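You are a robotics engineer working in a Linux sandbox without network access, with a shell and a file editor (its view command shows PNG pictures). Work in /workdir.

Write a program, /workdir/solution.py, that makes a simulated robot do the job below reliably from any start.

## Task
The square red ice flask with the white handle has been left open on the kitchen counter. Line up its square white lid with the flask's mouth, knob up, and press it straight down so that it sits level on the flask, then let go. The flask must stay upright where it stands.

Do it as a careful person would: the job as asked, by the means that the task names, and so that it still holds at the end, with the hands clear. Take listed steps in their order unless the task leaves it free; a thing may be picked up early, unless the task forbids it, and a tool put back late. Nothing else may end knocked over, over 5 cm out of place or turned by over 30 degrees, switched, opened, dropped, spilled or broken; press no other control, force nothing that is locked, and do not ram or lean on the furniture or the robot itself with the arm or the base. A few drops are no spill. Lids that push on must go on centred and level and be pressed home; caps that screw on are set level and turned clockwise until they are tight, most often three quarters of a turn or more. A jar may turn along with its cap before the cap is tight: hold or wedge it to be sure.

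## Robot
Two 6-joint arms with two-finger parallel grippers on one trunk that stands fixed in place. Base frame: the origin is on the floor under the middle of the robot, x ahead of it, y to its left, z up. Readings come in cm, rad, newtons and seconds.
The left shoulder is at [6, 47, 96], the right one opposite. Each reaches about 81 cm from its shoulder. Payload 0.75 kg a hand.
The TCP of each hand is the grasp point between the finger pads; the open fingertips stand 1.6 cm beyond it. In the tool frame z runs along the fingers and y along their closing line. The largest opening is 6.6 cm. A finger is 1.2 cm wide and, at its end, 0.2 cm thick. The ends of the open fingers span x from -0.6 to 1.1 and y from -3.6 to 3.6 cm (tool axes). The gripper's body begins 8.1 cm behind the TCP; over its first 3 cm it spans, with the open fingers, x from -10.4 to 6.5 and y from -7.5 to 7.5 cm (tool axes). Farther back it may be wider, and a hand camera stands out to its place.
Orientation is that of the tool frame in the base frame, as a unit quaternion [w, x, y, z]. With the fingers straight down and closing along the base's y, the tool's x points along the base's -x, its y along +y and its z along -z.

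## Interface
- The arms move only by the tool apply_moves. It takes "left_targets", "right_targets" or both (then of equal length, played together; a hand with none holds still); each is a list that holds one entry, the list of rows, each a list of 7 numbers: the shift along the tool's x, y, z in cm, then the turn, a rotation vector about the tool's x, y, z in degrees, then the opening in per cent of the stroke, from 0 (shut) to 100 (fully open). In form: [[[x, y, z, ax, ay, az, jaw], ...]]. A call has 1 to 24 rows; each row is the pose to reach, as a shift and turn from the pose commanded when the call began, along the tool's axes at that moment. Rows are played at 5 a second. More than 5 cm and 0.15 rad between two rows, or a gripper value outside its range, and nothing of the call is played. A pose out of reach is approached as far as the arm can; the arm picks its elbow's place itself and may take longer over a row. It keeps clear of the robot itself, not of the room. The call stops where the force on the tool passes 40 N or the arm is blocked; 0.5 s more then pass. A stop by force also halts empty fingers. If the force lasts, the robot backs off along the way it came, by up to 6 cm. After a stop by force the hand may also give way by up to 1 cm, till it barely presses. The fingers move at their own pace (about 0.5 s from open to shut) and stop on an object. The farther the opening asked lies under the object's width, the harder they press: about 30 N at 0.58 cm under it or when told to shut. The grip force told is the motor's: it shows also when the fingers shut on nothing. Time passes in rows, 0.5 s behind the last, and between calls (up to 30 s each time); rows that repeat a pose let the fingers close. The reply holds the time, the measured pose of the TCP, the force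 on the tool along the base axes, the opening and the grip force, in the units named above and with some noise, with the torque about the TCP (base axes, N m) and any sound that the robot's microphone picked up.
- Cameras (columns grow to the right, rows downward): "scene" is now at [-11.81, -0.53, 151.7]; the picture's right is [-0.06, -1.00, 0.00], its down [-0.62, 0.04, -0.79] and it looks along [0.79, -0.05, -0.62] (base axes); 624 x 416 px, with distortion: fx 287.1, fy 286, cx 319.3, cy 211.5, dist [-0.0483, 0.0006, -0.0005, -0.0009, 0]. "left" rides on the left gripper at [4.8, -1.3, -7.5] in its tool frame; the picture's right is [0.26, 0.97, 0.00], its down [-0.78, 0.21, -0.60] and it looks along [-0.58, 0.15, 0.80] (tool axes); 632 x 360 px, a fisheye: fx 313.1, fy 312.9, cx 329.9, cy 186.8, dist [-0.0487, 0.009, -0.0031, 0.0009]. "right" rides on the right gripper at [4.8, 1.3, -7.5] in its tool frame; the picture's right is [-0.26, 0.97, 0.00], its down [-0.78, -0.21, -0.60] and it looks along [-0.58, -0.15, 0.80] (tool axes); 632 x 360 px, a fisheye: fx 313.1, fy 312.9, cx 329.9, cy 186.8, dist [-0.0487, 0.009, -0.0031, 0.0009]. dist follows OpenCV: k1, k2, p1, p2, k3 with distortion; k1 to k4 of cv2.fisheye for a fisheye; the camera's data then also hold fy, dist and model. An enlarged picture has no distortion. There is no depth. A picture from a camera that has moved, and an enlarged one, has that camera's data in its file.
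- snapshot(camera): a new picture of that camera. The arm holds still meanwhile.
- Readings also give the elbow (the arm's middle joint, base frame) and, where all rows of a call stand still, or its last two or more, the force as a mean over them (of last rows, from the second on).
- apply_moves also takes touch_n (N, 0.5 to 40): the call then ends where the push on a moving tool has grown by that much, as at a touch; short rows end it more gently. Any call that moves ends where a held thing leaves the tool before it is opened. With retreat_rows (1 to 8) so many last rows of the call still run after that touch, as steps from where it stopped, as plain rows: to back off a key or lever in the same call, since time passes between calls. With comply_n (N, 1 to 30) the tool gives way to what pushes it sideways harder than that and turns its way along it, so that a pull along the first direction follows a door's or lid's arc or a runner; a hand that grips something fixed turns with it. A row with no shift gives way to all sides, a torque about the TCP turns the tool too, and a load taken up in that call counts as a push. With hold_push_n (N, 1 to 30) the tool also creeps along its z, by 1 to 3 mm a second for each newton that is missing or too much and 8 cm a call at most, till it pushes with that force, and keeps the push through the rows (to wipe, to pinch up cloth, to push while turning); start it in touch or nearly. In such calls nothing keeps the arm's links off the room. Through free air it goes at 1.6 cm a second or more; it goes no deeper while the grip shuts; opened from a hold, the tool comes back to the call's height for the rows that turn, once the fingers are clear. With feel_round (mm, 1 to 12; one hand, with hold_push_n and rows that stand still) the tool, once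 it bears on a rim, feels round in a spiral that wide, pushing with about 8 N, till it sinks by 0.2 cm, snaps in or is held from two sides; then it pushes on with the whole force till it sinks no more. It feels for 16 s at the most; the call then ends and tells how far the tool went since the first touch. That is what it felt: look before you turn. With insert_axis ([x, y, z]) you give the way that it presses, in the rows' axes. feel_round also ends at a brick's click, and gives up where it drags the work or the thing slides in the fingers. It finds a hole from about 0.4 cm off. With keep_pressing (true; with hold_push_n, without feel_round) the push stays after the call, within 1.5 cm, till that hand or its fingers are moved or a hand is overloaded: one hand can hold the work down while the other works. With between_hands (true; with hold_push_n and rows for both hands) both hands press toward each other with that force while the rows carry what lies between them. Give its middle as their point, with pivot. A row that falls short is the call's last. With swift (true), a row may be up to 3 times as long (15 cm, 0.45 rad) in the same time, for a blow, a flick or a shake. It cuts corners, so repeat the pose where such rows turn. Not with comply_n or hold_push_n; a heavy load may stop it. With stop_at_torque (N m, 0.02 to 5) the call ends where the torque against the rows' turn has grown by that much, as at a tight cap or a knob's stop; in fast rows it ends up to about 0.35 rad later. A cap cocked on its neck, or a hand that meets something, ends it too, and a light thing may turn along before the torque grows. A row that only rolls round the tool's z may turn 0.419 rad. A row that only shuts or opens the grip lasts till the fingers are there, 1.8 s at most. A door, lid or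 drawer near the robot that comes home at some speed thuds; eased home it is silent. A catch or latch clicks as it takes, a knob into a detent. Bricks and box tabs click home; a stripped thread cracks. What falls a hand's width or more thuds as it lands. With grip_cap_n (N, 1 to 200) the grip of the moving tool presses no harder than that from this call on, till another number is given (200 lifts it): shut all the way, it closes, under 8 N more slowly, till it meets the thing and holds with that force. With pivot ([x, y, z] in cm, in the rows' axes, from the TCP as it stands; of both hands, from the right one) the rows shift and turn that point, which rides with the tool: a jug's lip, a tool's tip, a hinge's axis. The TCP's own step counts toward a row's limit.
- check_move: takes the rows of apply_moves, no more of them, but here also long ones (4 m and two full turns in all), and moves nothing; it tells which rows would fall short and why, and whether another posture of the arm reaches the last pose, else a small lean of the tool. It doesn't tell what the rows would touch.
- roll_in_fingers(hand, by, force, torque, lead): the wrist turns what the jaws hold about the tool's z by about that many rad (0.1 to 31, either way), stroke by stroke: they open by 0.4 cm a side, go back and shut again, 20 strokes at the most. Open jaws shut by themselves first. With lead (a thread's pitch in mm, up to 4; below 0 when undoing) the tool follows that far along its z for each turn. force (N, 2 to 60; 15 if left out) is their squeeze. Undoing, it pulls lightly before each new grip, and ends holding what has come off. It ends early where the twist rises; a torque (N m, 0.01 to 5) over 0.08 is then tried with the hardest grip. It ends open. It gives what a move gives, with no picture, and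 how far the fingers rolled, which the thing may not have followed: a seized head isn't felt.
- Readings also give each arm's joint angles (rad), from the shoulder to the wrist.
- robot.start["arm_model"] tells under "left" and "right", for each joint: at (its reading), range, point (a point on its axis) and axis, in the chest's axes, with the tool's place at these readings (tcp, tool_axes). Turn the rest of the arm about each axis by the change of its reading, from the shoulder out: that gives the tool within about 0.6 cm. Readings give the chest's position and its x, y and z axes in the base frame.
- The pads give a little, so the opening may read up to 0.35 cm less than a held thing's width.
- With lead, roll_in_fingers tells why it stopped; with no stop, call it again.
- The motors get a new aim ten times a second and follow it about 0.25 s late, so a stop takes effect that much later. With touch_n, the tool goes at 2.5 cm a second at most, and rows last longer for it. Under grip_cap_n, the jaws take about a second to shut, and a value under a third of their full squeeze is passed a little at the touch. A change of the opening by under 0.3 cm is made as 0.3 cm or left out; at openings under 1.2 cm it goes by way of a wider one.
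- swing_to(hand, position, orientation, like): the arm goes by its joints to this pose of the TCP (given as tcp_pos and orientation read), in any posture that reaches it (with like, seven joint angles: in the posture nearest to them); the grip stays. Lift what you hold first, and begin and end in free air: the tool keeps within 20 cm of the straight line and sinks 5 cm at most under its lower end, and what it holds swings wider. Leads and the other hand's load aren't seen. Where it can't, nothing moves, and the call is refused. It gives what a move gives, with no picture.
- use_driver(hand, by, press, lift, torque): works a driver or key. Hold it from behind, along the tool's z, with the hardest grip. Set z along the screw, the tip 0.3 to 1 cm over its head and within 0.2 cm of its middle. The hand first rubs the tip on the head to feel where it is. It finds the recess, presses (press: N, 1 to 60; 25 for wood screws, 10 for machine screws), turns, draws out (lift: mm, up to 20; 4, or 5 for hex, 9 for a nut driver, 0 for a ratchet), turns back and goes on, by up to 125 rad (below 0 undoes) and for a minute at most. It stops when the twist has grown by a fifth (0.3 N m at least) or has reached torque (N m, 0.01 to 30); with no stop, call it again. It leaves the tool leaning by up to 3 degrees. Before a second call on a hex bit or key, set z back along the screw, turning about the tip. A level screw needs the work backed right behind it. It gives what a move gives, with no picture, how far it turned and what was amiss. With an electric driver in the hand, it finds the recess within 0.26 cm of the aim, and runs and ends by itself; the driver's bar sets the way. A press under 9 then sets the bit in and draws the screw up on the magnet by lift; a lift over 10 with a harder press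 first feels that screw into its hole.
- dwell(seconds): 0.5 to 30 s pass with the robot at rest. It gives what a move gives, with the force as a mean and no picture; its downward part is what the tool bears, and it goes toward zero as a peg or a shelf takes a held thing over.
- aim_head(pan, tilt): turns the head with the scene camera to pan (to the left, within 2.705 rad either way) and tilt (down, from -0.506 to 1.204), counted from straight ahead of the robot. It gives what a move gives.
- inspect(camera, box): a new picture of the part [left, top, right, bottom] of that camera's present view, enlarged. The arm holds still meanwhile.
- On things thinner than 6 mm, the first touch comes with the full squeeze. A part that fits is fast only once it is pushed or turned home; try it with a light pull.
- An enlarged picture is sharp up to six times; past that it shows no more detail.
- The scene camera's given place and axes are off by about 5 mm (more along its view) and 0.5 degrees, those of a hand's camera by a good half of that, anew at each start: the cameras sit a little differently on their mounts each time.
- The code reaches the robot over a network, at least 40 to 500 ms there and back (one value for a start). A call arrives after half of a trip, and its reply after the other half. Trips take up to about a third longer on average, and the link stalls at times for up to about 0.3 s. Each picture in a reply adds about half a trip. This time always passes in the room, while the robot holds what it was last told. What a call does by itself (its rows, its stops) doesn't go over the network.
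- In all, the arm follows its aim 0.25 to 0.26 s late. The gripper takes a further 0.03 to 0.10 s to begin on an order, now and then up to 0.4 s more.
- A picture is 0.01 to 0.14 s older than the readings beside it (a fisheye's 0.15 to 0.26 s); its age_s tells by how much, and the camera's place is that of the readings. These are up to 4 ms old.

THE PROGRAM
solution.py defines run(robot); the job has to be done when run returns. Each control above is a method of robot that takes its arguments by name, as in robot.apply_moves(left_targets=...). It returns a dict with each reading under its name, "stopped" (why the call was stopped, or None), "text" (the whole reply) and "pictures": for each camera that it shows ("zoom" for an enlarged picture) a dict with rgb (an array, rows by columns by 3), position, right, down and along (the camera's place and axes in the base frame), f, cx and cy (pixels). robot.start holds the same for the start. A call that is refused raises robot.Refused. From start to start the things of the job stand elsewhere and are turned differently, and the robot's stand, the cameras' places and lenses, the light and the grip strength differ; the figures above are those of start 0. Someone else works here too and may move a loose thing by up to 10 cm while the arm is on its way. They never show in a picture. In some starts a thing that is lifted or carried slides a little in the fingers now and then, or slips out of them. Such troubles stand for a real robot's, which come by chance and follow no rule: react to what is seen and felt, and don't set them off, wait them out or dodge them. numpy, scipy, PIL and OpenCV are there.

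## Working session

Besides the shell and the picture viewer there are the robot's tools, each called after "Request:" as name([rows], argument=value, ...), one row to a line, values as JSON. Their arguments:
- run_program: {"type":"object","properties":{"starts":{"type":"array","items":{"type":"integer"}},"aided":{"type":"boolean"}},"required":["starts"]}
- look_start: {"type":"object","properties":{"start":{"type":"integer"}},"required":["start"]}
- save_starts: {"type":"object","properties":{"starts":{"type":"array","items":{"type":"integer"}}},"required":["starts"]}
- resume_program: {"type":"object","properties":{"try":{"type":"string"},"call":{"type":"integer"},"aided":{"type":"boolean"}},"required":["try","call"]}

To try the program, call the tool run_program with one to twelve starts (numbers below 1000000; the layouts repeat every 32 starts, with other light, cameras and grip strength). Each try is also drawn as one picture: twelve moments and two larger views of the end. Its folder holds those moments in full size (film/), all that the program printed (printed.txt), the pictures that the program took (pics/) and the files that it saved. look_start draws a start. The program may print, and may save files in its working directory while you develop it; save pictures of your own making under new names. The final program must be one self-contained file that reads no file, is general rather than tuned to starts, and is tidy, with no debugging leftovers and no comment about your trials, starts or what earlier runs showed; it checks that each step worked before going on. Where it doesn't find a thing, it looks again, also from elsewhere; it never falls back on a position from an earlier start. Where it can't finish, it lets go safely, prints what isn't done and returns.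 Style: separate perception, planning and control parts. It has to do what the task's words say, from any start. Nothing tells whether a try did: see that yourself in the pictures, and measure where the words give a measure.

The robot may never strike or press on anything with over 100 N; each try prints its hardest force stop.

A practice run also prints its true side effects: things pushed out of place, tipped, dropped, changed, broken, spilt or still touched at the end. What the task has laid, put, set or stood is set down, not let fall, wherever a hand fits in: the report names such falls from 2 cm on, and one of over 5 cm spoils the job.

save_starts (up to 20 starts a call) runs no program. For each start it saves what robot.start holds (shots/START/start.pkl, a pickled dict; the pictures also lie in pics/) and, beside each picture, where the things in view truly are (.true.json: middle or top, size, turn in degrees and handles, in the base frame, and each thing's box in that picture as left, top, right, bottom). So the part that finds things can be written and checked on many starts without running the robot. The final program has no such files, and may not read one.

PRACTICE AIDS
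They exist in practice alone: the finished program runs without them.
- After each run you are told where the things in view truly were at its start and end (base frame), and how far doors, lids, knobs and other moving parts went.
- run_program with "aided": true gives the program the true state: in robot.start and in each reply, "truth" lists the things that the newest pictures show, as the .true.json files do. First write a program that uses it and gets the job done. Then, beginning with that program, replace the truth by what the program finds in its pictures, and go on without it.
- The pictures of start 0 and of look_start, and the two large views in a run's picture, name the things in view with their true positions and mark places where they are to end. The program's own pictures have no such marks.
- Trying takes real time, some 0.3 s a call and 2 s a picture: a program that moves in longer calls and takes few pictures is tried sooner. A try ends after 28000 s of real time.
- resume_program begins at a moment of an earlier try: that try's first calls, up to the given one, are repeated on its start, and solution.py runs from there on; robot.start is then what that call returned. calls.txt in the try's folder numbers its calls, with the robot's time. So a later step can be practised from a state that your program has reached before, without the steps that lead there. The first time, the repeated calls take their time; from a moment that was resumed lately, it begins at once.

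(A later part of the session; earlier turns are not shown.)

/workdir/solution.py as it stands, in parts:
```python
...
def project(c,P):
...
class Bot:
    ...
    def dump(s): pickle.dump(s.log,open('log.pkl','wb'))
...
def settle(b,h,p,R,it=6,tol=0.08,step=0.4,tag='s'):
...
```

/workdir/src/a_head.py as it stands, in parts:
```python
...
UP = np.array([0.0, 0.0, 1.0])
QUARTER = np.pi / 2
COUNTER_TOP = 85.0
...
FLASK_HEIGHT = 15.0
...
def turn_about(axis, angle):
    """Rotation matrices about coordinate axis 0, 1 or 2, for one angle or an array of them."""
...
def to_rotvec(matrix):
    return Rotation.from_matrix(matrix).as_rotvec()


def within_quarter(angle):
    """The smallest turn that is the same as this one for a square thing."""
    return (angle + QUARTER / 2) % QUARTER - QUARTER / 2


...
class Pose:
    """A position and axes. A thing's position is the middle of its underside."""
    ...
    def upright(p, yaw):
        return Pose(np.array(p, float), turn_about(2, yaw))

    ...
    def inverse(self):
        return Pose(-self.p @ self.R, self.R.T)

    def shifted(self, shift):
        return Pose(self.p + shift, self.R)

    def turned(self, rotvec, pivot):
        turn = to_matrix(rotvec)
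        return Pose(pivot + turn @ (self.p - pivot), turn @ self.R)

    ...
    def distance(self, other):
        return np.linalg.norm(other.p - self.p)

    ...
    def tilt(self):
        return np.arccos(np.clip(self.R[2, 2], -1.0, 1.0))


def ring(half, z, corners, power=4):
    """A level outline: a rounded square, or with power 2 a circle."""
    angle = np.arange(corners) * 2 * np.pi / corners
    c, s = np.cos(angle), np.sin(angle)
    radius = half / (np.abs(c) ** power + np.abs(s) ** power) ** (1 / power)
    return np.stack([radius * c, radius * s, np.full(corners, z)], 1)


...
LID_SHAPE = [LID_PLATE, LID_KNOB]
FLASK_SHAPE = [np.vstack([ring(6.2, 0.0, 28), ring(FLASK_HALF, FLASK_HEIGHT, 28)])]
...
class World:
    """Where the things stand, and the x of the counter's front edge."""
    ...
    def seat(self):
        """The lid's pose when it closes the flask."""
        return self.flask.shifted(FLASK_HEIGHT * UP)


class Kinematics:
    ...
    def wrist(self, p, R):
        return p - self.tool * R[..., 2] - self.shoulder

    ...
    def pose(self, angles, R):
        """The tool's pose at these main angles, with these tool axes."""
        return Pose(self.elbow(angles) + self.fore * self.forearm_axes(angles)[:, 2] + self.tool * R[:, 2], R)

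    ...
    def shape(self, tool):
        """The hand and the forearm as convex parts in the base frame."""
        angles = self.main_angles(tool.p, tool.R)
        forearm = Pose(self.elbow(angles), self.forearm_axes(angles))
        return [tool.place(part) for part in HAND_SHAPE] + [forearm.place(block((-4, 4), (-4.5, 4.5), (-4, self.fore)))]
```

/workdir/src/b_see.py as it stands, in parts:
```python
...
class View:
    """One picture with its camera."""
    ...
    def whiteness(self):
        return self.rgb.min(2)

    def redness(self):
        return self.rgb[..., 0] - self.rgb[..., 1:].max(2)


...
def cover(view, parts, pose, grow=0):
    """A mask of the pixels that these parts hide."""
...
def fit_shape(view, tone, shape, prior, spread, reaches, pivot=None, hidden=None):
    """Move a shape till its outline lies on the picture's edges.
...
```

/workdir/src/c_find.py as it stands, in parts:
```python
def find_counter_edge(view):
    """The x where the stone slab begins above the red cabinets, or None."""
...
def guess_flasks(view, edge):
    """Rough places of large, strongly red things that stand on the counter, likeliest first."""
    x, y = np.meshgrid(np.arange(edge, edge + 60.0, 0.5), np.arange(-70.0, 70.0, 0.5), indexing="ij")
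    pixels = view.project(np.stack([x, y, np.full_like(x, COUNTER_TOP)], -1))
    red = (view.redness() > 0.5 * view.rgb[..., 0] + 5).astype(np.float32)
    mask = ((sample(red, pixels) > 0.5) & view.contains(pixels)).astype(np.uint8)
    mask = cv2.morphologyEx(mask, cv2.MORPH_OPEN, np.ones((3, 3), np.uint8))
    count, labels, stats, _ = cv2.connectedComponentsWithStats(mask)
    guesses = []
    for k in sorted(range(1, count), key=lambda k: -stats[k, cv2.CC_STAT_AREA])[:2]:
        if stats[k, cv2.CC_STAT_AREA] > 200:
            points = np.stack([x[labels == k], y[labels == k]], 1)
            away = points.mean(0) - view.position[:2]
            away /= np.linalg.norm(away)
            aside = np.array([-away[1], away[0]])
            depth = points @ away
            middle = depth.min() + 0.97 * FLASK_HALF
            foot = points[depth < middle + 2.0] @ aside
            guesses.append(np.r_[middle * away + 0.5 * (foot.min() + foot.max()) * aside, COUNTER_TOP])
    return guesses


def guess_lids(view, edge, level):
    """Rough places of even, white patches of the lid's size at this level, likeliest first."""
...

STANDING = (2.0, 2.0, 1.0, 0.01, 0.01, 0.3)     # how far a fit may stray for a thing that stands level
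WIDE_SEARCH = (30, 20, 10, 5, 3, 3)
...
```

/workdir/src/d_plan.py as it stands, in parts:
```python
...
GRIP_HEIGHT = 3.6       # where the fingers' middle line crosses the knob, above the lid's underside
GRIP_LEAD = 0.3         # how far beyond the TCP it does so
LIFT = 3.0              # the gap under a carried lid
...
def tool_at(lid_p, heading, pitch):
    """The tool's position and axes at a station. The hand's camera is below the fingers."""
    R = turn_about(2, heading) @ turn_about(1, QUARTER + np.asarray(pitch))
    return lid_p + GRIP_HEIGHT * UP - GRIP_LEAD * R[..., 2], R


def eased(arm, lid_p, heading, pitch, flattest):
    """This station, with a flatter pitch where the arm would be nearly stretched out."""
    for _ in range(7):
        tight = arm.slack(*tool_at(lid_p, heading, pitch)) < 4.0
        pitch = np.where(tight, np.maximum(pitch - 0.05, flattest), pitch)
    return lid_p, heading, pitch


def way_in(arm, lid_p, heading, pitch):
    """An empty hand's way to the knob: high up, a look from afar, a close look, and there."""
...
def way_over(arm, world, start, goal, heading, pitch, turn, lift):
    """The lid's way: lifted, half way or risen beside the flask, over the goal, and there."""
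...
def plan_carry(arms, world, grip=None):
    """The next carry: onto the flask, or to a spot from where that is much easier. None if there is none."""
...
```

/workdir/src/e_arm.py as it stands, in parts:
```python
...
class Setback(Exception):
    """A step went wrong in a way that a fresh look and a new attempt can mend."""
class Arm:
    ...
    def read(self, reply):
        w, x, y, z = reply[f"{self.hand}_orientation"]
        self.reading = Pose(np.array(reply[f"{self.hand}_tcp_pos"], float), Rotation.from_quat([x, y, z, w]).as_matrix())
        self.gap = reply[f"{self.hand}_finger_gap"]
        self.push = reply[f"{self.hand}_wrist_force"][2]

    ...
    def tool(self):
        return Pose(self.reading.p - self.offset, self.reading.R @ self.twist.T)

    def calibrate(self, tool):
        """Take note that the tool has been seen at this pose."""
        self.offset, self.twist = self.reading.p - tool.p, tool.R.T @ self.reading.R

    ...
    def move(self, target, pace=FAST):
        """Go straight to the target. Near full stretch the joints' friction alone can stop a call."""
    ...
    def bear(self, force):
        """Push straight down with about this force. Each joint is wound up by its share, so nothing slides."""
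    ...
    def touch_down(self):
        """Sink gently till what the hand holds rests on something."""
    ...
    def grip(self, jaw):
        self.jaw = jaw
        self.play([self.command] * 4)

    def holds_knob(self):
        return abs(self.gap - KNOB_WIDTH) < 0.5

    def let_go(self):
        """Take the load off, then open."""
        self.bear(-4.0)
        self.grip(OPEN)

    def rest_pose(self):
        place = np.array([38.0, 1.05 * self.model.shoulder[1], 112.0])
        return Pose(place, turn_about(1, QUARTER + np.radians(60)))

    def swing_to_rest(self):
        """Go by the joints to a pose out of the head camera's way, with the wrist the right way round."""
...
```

View /workdir/view/a.png

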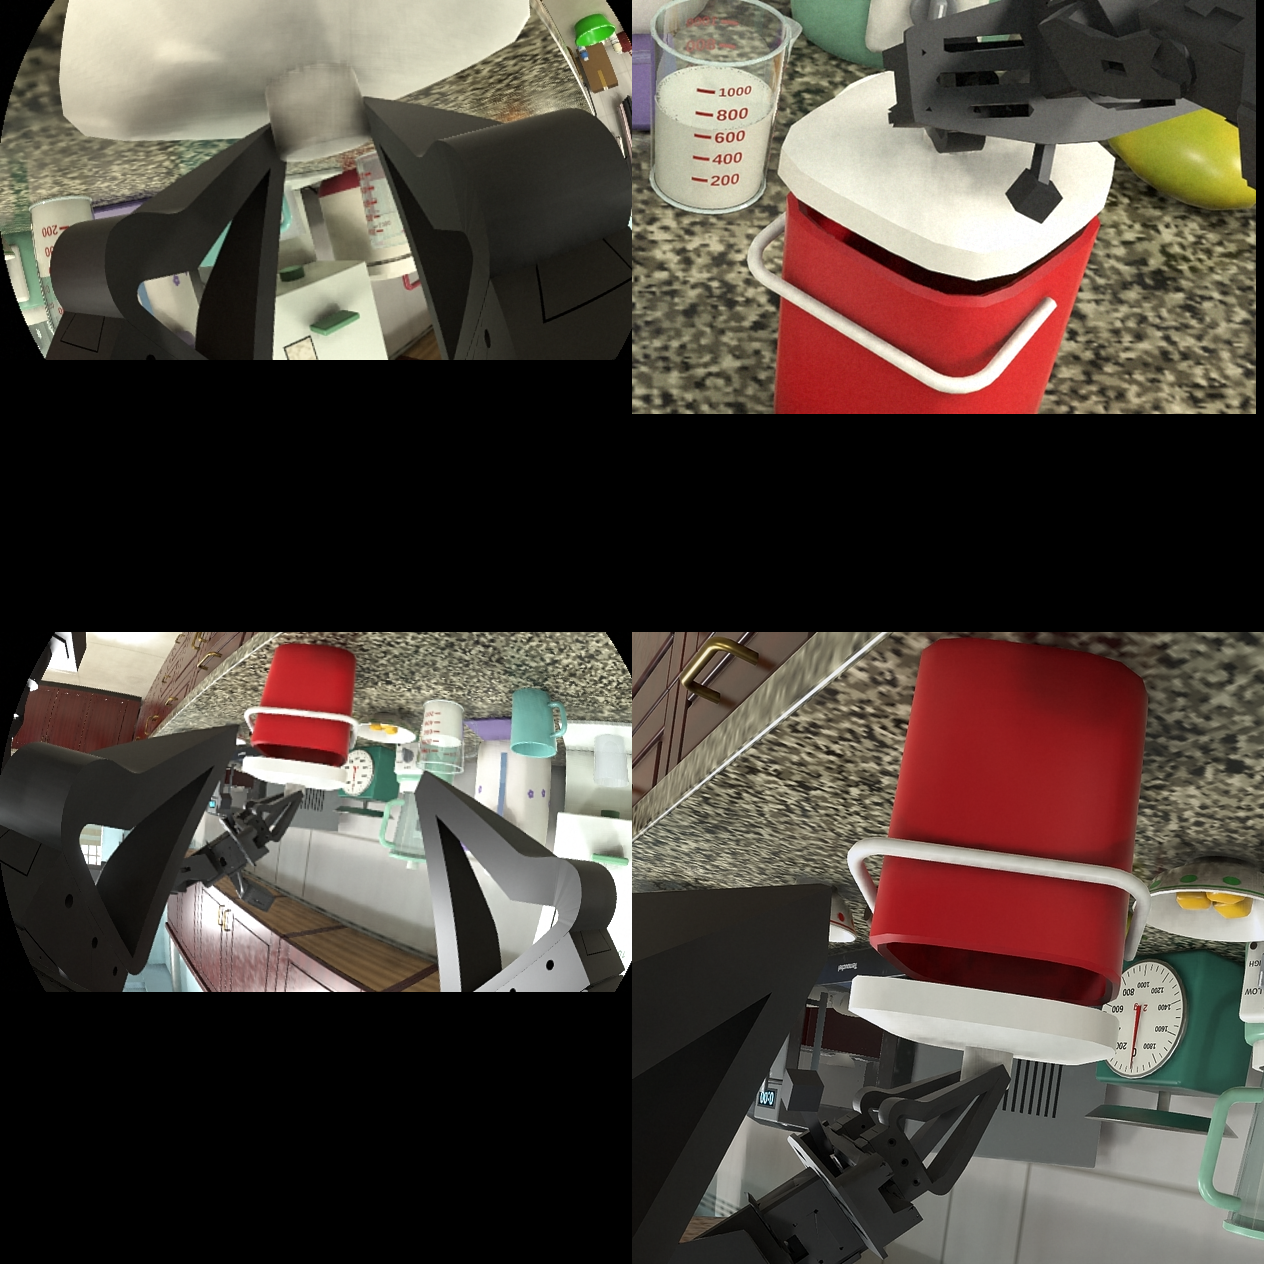

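```bash
cd /workdir && python3 - <<'E'
s=open('src/a_head.py').read()
s=s.replace("return self.flask.shifted(FLASK_HEIGHT * UP)","return Pose.upright(self.flask.place(FLASK_HEIGHT * UP), self.flask.yaw)")
open('src/a_head.py','w').write(s)
s=open('src/c_find.py').read()
s=s.replace('''    mask = cv2.morphologyEx(mask, cv2.MORPH_OPEN, np.ones((3, 3), np.uint8))
''','''    mask = cv2.morphologyEx(mask, cv2.MORPH_OPEN, np.ones((3, 3), np.uint8))
    mask = cv2.morphologyEx(mask, cv2.MORPH_CLOSE, np.ones((11, 11), np.uint8))     # across the handle
''')
a=s.index("STANDING =")
s=s[:a]+'''# How far a fit may stray from where a thing is expected: along x, y, z, then about them.
STANDING = (2.0, 2.0, 1.0, 0.01, 0.01, 0.3)
SLIDING = (2.0, 2.0, 0.03, 0.002, 0.002, 0.3)
RESTING = (0.6, 0.6, 0.06, 0.02, 0.02, 0.1)
HELD = (1.0, 1.0, 0.6, 0.06, 0.06, 0.12)
FROM_THE_HAND = (1.0, 1.0, 1.0, 0.07, 0.07, 0.07)

WIDE_SEARCH = (40, 30, 20, 10, 5, 3, 3)
NARROW_SEARCH = (10, 5, 3, 3)
SURE = 0.6              # the support from which a fit is believed


def best_fit(view, tone, shape, priors, spread, searches=(WIDE_SEARCH,), pivot=None, hidden=None):
    fits = [fit_shape(view, tone, shape, prior, spread, search, pivot, hidden) for prior in priors for search in searches]
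    return max(fits, key=lambda fit: fit.support)


def any_way_round(pose):
    """A square thing's pose, turned in steps through a quarter turn."""
    return [pose.turned(yaw * UP, pose.p) for yaw in np.arange(4) * QUARTER / 4]


def fit_flask(view, priors, spread, hidden=None):
    return best_fit(view, view.redness(), FLASK_SHAPE, priors, spread, (WIDE_SEARCH, NARROW_SEARCH), hidden=hidden)


def fit_lid(view, priors, spread, pivot=None, hidden=None):
    return best_fit(view, view.whiteness(), LID_SHAPE, priors, spread, (WIDE_SEARCH, NARROW_SEARCH), pivot, hidden)


def misfit(lid, goal):
    """How far a lid is from its goal: sideways, in its turn, and in its tilt."""
    return np.linalg.norm((lid.p - goal.p)[:2]), abs(within_quarter(lid.yaw - goal.yaw)), lid.tilt


'''
open('src/c_find.py','w').write(s)
E
cat > src/f_job.py <<'E'
# ======================================================================================
# Control: the job
# ======================================================================================

HEAD_AIMS = [(0.0, 0.70), (0.4, 0.8), (-0.4, 0.8)]
ROUNDS = 10
PRESS_FORCE = 26.0

# Tolerances: sideways, turn, tilt.
ROUGHLY = (0.8, np.radians(6), np.radians(4))
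LINED_UP = (0.15, np.radians(1.5), np.radians(2.5))
SEATED = (0.35, np.radians(3), np.radians(2.5))


class Unfinished(Exception):
    """The job can't be done."""


class FlaskMoved(Setback):
    """The flask no longer stands where it was seen."""


def is_within(lid, goal, tolerance):
    return np.all(np.array(misfit(lid, goal)) < tolerance)


class Eyes:
    """Takes pictures and finds the things in them."""

    def __init__(self, robot):
        self.robot = robot
        self.wide = {}
        self.aim = None
        self.level = None       # a flask's height and tilt as the head camera sees them

    def turn_head(self, aim):
        if aim != self.aim:
            self.robot.aim_head(pan=aim[0], tilt=aim[1])
            self.aim = aim

    def picture(self, camera="scene"):
        self.wide[camera] = View(self.robot.snapshot(camera=camera)["pictures"][camera])
        return self.wide[camera]

    def close_up(self, centre, half, camera="scene"):
        """An enlarged picture of what lies within `half` of the centre. The camera hasn't moved since its last picture."""
        wide = self.wide[camera]
        size = np.array([wide.width, wide.height])
        span = np.minimum(wide.focal[0] * half / np.linalg.norm(centre - wide.position) * size / wide.height, size / 2)
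        middle = np.clip(wide.project(centre), span, size - span)
        box = np.round(np.r_[middle - span, middle + span]).astype(int).tolist()
        return View(self.robot.inspect(camera=camera, box=box)["pictures"]["zoom"])

    def flask_close_up(self, place):
        return self.close_up(place + 11.0 * UP, 15.5)

    def find_flask(self, wide, edge, cover_parts=()):
        """The flask, and the lid if that lies on it. None for what isn't found."""
        for place in guess_flasks(wide, edge):
            view = self.flask_close_up(place)
            hidden = cover(view, cover_parts, ORIGIN, 6)
            if self.level:
                priors, spread = any_way_round(Pose(np.r_[place[:2], self.level.p[2]], self.level.R)), SLIDING
            else:
                priors, spread = any_way_round(Pose.upright(place, 0.0)), STANDING
            rim = priors[0].p[2] + FLASK_HEIGHT
            lid = None
            for guess in [] if cover_parts else guess_lids(wide, edge, rim):
                if lid is None and np.linalg.norm((guess - place)[:2]) < 9.0:
                    fit = fit_lid(view, any_way_round(Pose.upright(guess, 0.0)), RESTING_ANYWHERE)
                    if fit.support > SURE:
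                        lid, hidden = fit.pose, cover(view, LID_SHAPE, fit.pose, 4)
            fit = fit_flask(view, priors, spread, hidden)
            if fit.support > SURE:
                self.level = self.level or fit.pose
                return fit.pose, lid
        return None, None

    def find_lid(self, wide, edge, camera="scene"):
        """The lid on the counter, or None."""
        for place in guess_lids(wide, edge, COUNTER_TOP):
            view = self.close_up(place + 2.0 * UP, 10.0, camera)
            fit = fit_lid(view, any_way_round(Pose.upright(place, 0.0)), STANDING)
            if fit.support > 0.75:
                return fit.pose
        return None


class Job:
    def __init__(self, robot):
        self.arms = {hand: Arm(robot, hand) for hand in ("left", "right")}
        self.models = {hand: arm.model for hand, arm in self.arms.items()}
        self.eyes = Eyes(robot)
        self.world = None
        self.in_hand = None     # the held lid's pose in the tool's axes

    def close_flask(self):
        for arm in self.arms.values():
            arm.swing_to_rest()
        pressed = False
        for _ in range(ROUNDS):
            self.survey()
            if pressed and self.is_closed():
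                return
            carry = plan_carry(self.models, self.world)
            if carry is None:
                raise Unfinished("neither arm can bring the lid to the flask")
            arm, pressed = self.arms[carry.hand], False
            try:
                self.take(arm, carry)
                pressed = self.deliver(arm, carry)
            except Setback as setback:
                print(f"Trying again: {setback}.")
            self.withdraw(arm)
        raise Unfinished("the lid doesn't sit squarely on the flask")

    def is_closed(self):
        lid, seat = self.world.lid, self.world.seat
        return is_within(lid, seat, SEATED) and abs(lid.p[2] - seat.p[2]) < 1.0

    def survey(self):
        """Find the counter's edge, the flask and the lid, with both hands out of the way."""
        for aim in HEAD_AIMS:
            self.eyes.turn_head(aim)
            wide = self.eyes.picture()
            edge = self.world.edge if self.world else find_counter_edge(wide)
            if edge is None:
                continue
            flask, lid = self.eyes.find_flask(wide, edge)
            lid = lid or self.eyes.find_lid(wide, edge)
            if flask and lid:
                self.world = World(edge, flask, lid)
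                return
        raise Unfinished("the flask or its lid is nowhere to be seen")

    def take(self, arm, carry):
        """Go in to the knob, guided by the hand's camera, and grip it."""
        lid = self.world.lid
        high, far, near, there = (Pose(*tool_at(*s)) for s in way_in(arm.model, lid.p, carry.heading, carry.pitch))
        arm.move(high)
        arm.move(far)
        self.sight_lid(arm, 3.0)
        arm.move(near, SLOW)
        self.sight_lid(arm, 1.0)
        arm.settle(near, 0.4)
        arm.settle(there, 0.15)
        self.in_hand = arm.tool.inverse() @ lid
        arm.grip(SHUT)
        if not arm.holds_knob():
            raise Setback("the fingers have missed the knob")

    def sight_lid(self, arm, tolerance):
        """Learn from the hand's camera where the tool is, relative to the lying lid."""
        lid = self.world.lid
        expected = arm.reading @ arm.tool.inverse() @ lid
        fit = fit_lid(self.eyes.picture(arm.hand), [expected], FROM_THE_HAND, arm.reading.p)
        if fit.support < SURE or fit.pose.distance(expected) > tolerance:
            raise Setback("the lid isn't where it was")
        arm.calibrate(lid @ fit.pose.inverse() @ arm.reading)

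    def deliver(self, arm, carry):
        """Carry the lid to its goal and set it down. True if it has been pressed onto the flask."""
        way = way_over(arm.model, self.world, self.world.lid.p, carry.goal.p, carry.heading, carry.pitch, carry.turn, LIFT)
        lifted, middle, over, _ = (Pose(*tool_at(*station)) for station in way)
        arm.move(lifted, 1.0)
        arm.move(middle, 1.5)
        arm.move(over, 1.5)
        goal = carry.goal
        for _ in range(4):
            self.line_up(arm, goal, LINED_UP if carry.closes else ROUGHLY)
            arm.move(self.tool_for(goal.shifted(0.2 * UP)), SLOW)
            arm.touch_down()
            if not carry.closes:
                return False
            if is_within(self.sight_held_lid(arm, goal.p[2]), goal, (0.2, np.radians(2), np.radians(3))):
                break
            arm.move(arm.tool.shifted(1.2 * UP), SLOW)
        else:
            arm.touch_down()
        return self.press(arm)

    def tool_for(self, lid):
        return lid @ self.in_hand.inverse()

    def line_up(self, arm, goal, tolerance):
        """Bring the held lid right over its goal, a finger's width above it."""
        for look in range(5):
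            lid = self.sight_held_lid(arm)
            if is_within(lid, goal, tolerance) and (look or tolerance is ROUGHLY):
                return
            arm.settle(self.tool_for(goal.shifted(1.3 * UP)), 0.1)

    def sight_held_lid(self, arm, height=None):
        """Learn from the head camera where the held lid is. `height` is that of what it rests on."""
        lid = arm.tool @ self.in_hand
        if height is not None:
            lid = lid.shifted((height - lid.p[2]) * UP)
        view = self.eyes.close_up(lid.p, 10.0)
        hidden = cover(view, arm.model.shape(arm.tool), ORIGIN, 8)
        fit = fit_lid(view, [lid], HELD if height is None else RESTING, arm.tool.p, hidden)
        if fit.support > SURE:
            lid = fit.pose
            arm.calibrate(self.tool_for(lid))
        return lid

    def press(self, arm):
        for force in (12.0, PRESS_FORCE):
            arm.bear(force)
        return arm.push > 0.7 * PRESS_FORCE

    def withdraw(self, arm):
        """Let go, back away from the knob and return to rest."""
        if arm.jaw == SHUT:
            arm.let_go()
        place, heading, pitch = station_of(arm.tool)
        for station in way_in(arm.model, place, heading, pitch)[2::-1]:
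            arm.move(Pose(*tool_at(*station)))
        arm.move(arm.rest_pose())


def run(robot):
    job = Job(robot)
    try:
        job.close_flask()
        print("The lid is pressed onto the flask.")
    except (Unfinished, Setback, robot.Refused) as trouble:
        print(f"The flask is not closed: {trouble}.")
E
python3 - <<'E'
s=open('/workdir/src/a_head.py').read()
s=s.replace('''def ring(half''','''ORIGIN = Pose(np.zeros(3), np.eye(3))


def ring(half''')
open('/workdir/src/a_head.py','w').write(s)
s=open('/workdir/src/c_find.py').read()
s=s.replace("RESTING = ","RESTING_ANYWHERE = (2.0, 2.0, 0.06, 0.02, 0.02, 0.3)\nRESTING = ")
open('/workdir/src/c_find.py','w').write(s)
s=open('/workdir/src/d_plan.py').read()
s=s.replace('''def eased(''','''def station_of(tool):
    x, y, z = fingers = tool.R[:, 2]
    return tool.p - GRIP_HEIGHT * UP + GRIP_LEAD * fingers, np.arctan2(y, x), np.arcsin(-z)


def eased(''',1)
open('/workdir/src/d_plan.py','w').write(s)
E
cat > harness.py <<'E'


# ---------------- development harness (not part of the final program) ----------------
import pickle, traceback
np.set_printoptions(precision=2,suppress=True,linewidth=200)
_f=open('dbg.txt','w'); _log=[]; _S={'truth':None,'t':0,'n':0}
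def dbg(*a): _f.write(' '.join(str(x) for x in a)+'\n'); _f.flush()
def _tp(name):
    for t in _S['truth'] or []:
        if t['name']==name:
            yaw=np.radians(t['yaw']); c=np.array(t['centre'],float); c[2]=(t['foot_top_z'][0]+t['foot_top_z'][1])/2-(7.5 if name=='ice flask' else 2.25)
            if name=='ice flask': c+=turn_about(2,yaw)@[0,-0.4,0]
            return c,t['yaw'],t['tilt']
class _Proxy:
    def __init__(s,r): s._r=r; s.start=r.start; s.Refused=r.Refused
    def __getattr__(s,n):
        def call(**kw):
            try: r=getattr(s._r,n)(**kw)
            except s.Refused as e: dbg('REFUSED',n,e); raise
            _S['n']+=1; _S['t']=r.get('t',_S['t'])
            if r.get('pictures'):
                _S['truth']=r.get('truth'); _S['pic']=len(_log)
                if r.get('truth'): dbg('      truth',_tp('ice flask lid'),_tp('ice flask'))
            _log.append((n,kw,r))
            ex=[l for l in r['text'].split('\n') if not l.startswith(('left_','right_','chest','head','t:','taken','stops so')) and 'of its own' not in l]
            if r['stopped'] or ex: dbg('  !! call',_S['n'],n,str(r['stopped'])[:330],[e[:200] for e in ex if not e.startswith('stopped')])
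            _S['last']=r if 't' in r else _S.get('last')
            return r
        return call
def _wrap(owner,name,post):
    f=getattr(owner,name) if owner else globals()[name]
    def g(*a,**k):
        try: r=f(*a,**k)
        except Exception as e: dbg('  raised in',name,repr(e)); raise
        post(r,*a,**k); return r
    if owner: setattr(owner,name,g)
    else: globals()[name]=g
def _ps(p): return '%s yaw %.1f tilt %.1f'%(p.p,np.degrees(p.yaw),np.degrees(p.tilt))
def _arm(a): return '#%d t%.0f %s p%s wr %.1f F%s gap %.2f'%(_S['n'],_S['t'],a.hand[0],a.tool.p,np.linalg.norm(a.model.wrist(a.reading.p,a.reading.R)),_S['last'][a.hand+'_wrist_force'],a.gap)
_fits=[]
def _fit(kind):
    def post(r,view,priors,spread,*a,**k):
        dbg('    fit',kind,'pic',_S['pic'],'sup %.2f'%r.support,_ps(r.pose),'d',r.pose.p-priors[0].p)
        hid=k.get('hidden',a[-1] if a and getattr(a[-1],'ndim',0)==2 else None)
        _fits.append(dict(kind=kind,pic=_S['pic'],support=r.support,pose=(r.pose.p,r.pose.R),prior=(priors[0].p,priors[0].R),spread=spread,hidden=None if hid is None else np.packbits(hid)))
    return post
_wrap(None,'fit_lid',_fit('lid')); _wrap(None,'fit_flask',_fit('flask'))
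_wrap(Arm,'move',lambda r,a,t,*x,**k: dbg('  move',_arm(a),'miss',a.tool.p-t.p,np.degrees(to_rotvec(a.tool.R@t.R.T)).round(1)))
_wrap(Arm,'bear',lambda r,a,f: dbg('  bear',f,_arm(a),r))
_wrap(Arm,'grip',lambda r,a,j: dbg('  grip',j,_arm(a)))
_wrap(Arm,'calibrate',lambda r,a,t: dbg('    calib',a.offset,np.degrees(to_rotvec(a.twist)).round(1)))
_wrap(Job,'survey',lambda r,j: dbg('SURVEY edge %.1f'%j.world.edge,'flask',_ps(j.world.flask),'lid',_ps(j.world.lid),'misfit',np.array(misfit(j.world.lid,j.world.seat))*[1,57.3,57.3]))
_wrap(None,'plan_carry',lambda c,*a,**k: dbg('PLAN',c and '%s head %.0f pitch %.0f turn %.0f goal %s closes %s cost %.1f'%(c.hand,np.degrees(c.heading),np.degrees(c.pitch),np.degrees(c.turn),_ps(c.goal),c.closes,c.cost)))
_print=print
def print(*a): dbg('PRINT',*a); _print(*a)
_run=run
def run(robot):
    try: _run(_Proxy(robot))
    except Exception: dbg(traceback.format_exc()); raise
    finally: dbg('END t',_S['t'],'calls',_S['n']); pickle.dump((_log,_fits),open('log.pkl','wb'))
E
cat > build.sh <<'E'
#!/bin/bash
cd /workdir; cat src/*.py > solution.py; [ "$1" = dev ] && cat harness.py >> solution.py; python3 -m py_compile solution.py && wc -l solution.py
E
chmod +x build.sh; ./build.sh dev
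```

```text
1113 solution.py
```

Request:
run_program(starts=[6,1], aided=true)

```text
start 6: the program ran to its end; ended at 74 s after 40 calls; force stops 0; side effects: none; picture: runs/011_start6/film.png
truly, at the start (base frame, cm): ice flask lid middle [55.9, 0.7, 87.2], turned 79.0 degrees; ice flask middle [58.6, -21.9, 92.5], turned 43.0 degrees
truly, at the end (base frame, cm): ice flask lid middle [59.2, -22.0, 102.3], turned 43.0 degrees; ice flask middle [58.6, -21.9, 92.5], turned 43.0 degrees; peanut bowl middle [67.0, -72.0, 87.6], turned 0.0 degrees
truly, parts that move: spoon drawer slides from 0 (shut) to 360 (open) mm: 0 at the start, 0 to 0 on the way, 0 at the end; chopstick drawer slides from 0 (shut) to 360 (open) mm: 0 at the start, 0 to 0 on the way, 0 at the end; rice dispenser lever slides from 0 (shut) to 30 (open) mm: -0 at the start, -0 to -0 on the way, -0 at the end; blender dial turns from 0 (shut) to 120 (open) degrees: 0 at the start, 0 to 0 on the way, 0 at the end
The lid is pressed onto the flask.

start 1: the program ran to its end; ended at 113 s after 71 calls; force stops 0; side effects: none; picture: runs/011_start1/film.png
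truly, at the start (base frame, cm): ice flask lid middle [59.3, 10.0, 87.2], turned 82.0 degrees; ice flask middle [60.7, -13.6, 92.5], turned 16.0 degrees
truly, at the end (base frame, cm): ice flask lid middle [61.0, -13.8, 102.3], turned 106.0 degrees; ice flask middle [60.7, -13.6, 92.5], turned 16.0 degrees; peanut bowl middle [67.0, -67.0, 87.6], turned 0.0 degrees
truly, parts that move: rice dispenser lever slides from 0 (shut) to 30 (open) mm: -0 at the start, -0 to -0 on the way, -0 at the end; chopstick drawer slides from 0 (shut) to 360 (open) mm: 0 at the start, 0 to 0 on the way, 0 at the end; spoon drawer slides from 0 (shut) to 360 (open) mm: 0 at the start, 0 to 0 on the way, 0 at the end; unlock button slides from 0 (shut) to 3 (open) mm: -0 at the start, -0 to -0 on the way, -0 at the end; dispense button slides from 0 (shut) to 3 (open) mm: -0 at the start, -0 to -0 on the way, -0 at the end; reboil button slides from 0 (shut) to 3 (open) mm: -0 at the start, -0 to -0 on the way, -0 at the end; blender dial turns from 0 (shut) to 120 (open) degrees: 0 at the start, 0 to 0 on the way, 0 at the end
Trying again: the lid isn't where it was.
The lid is pressed onto the flask.
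```

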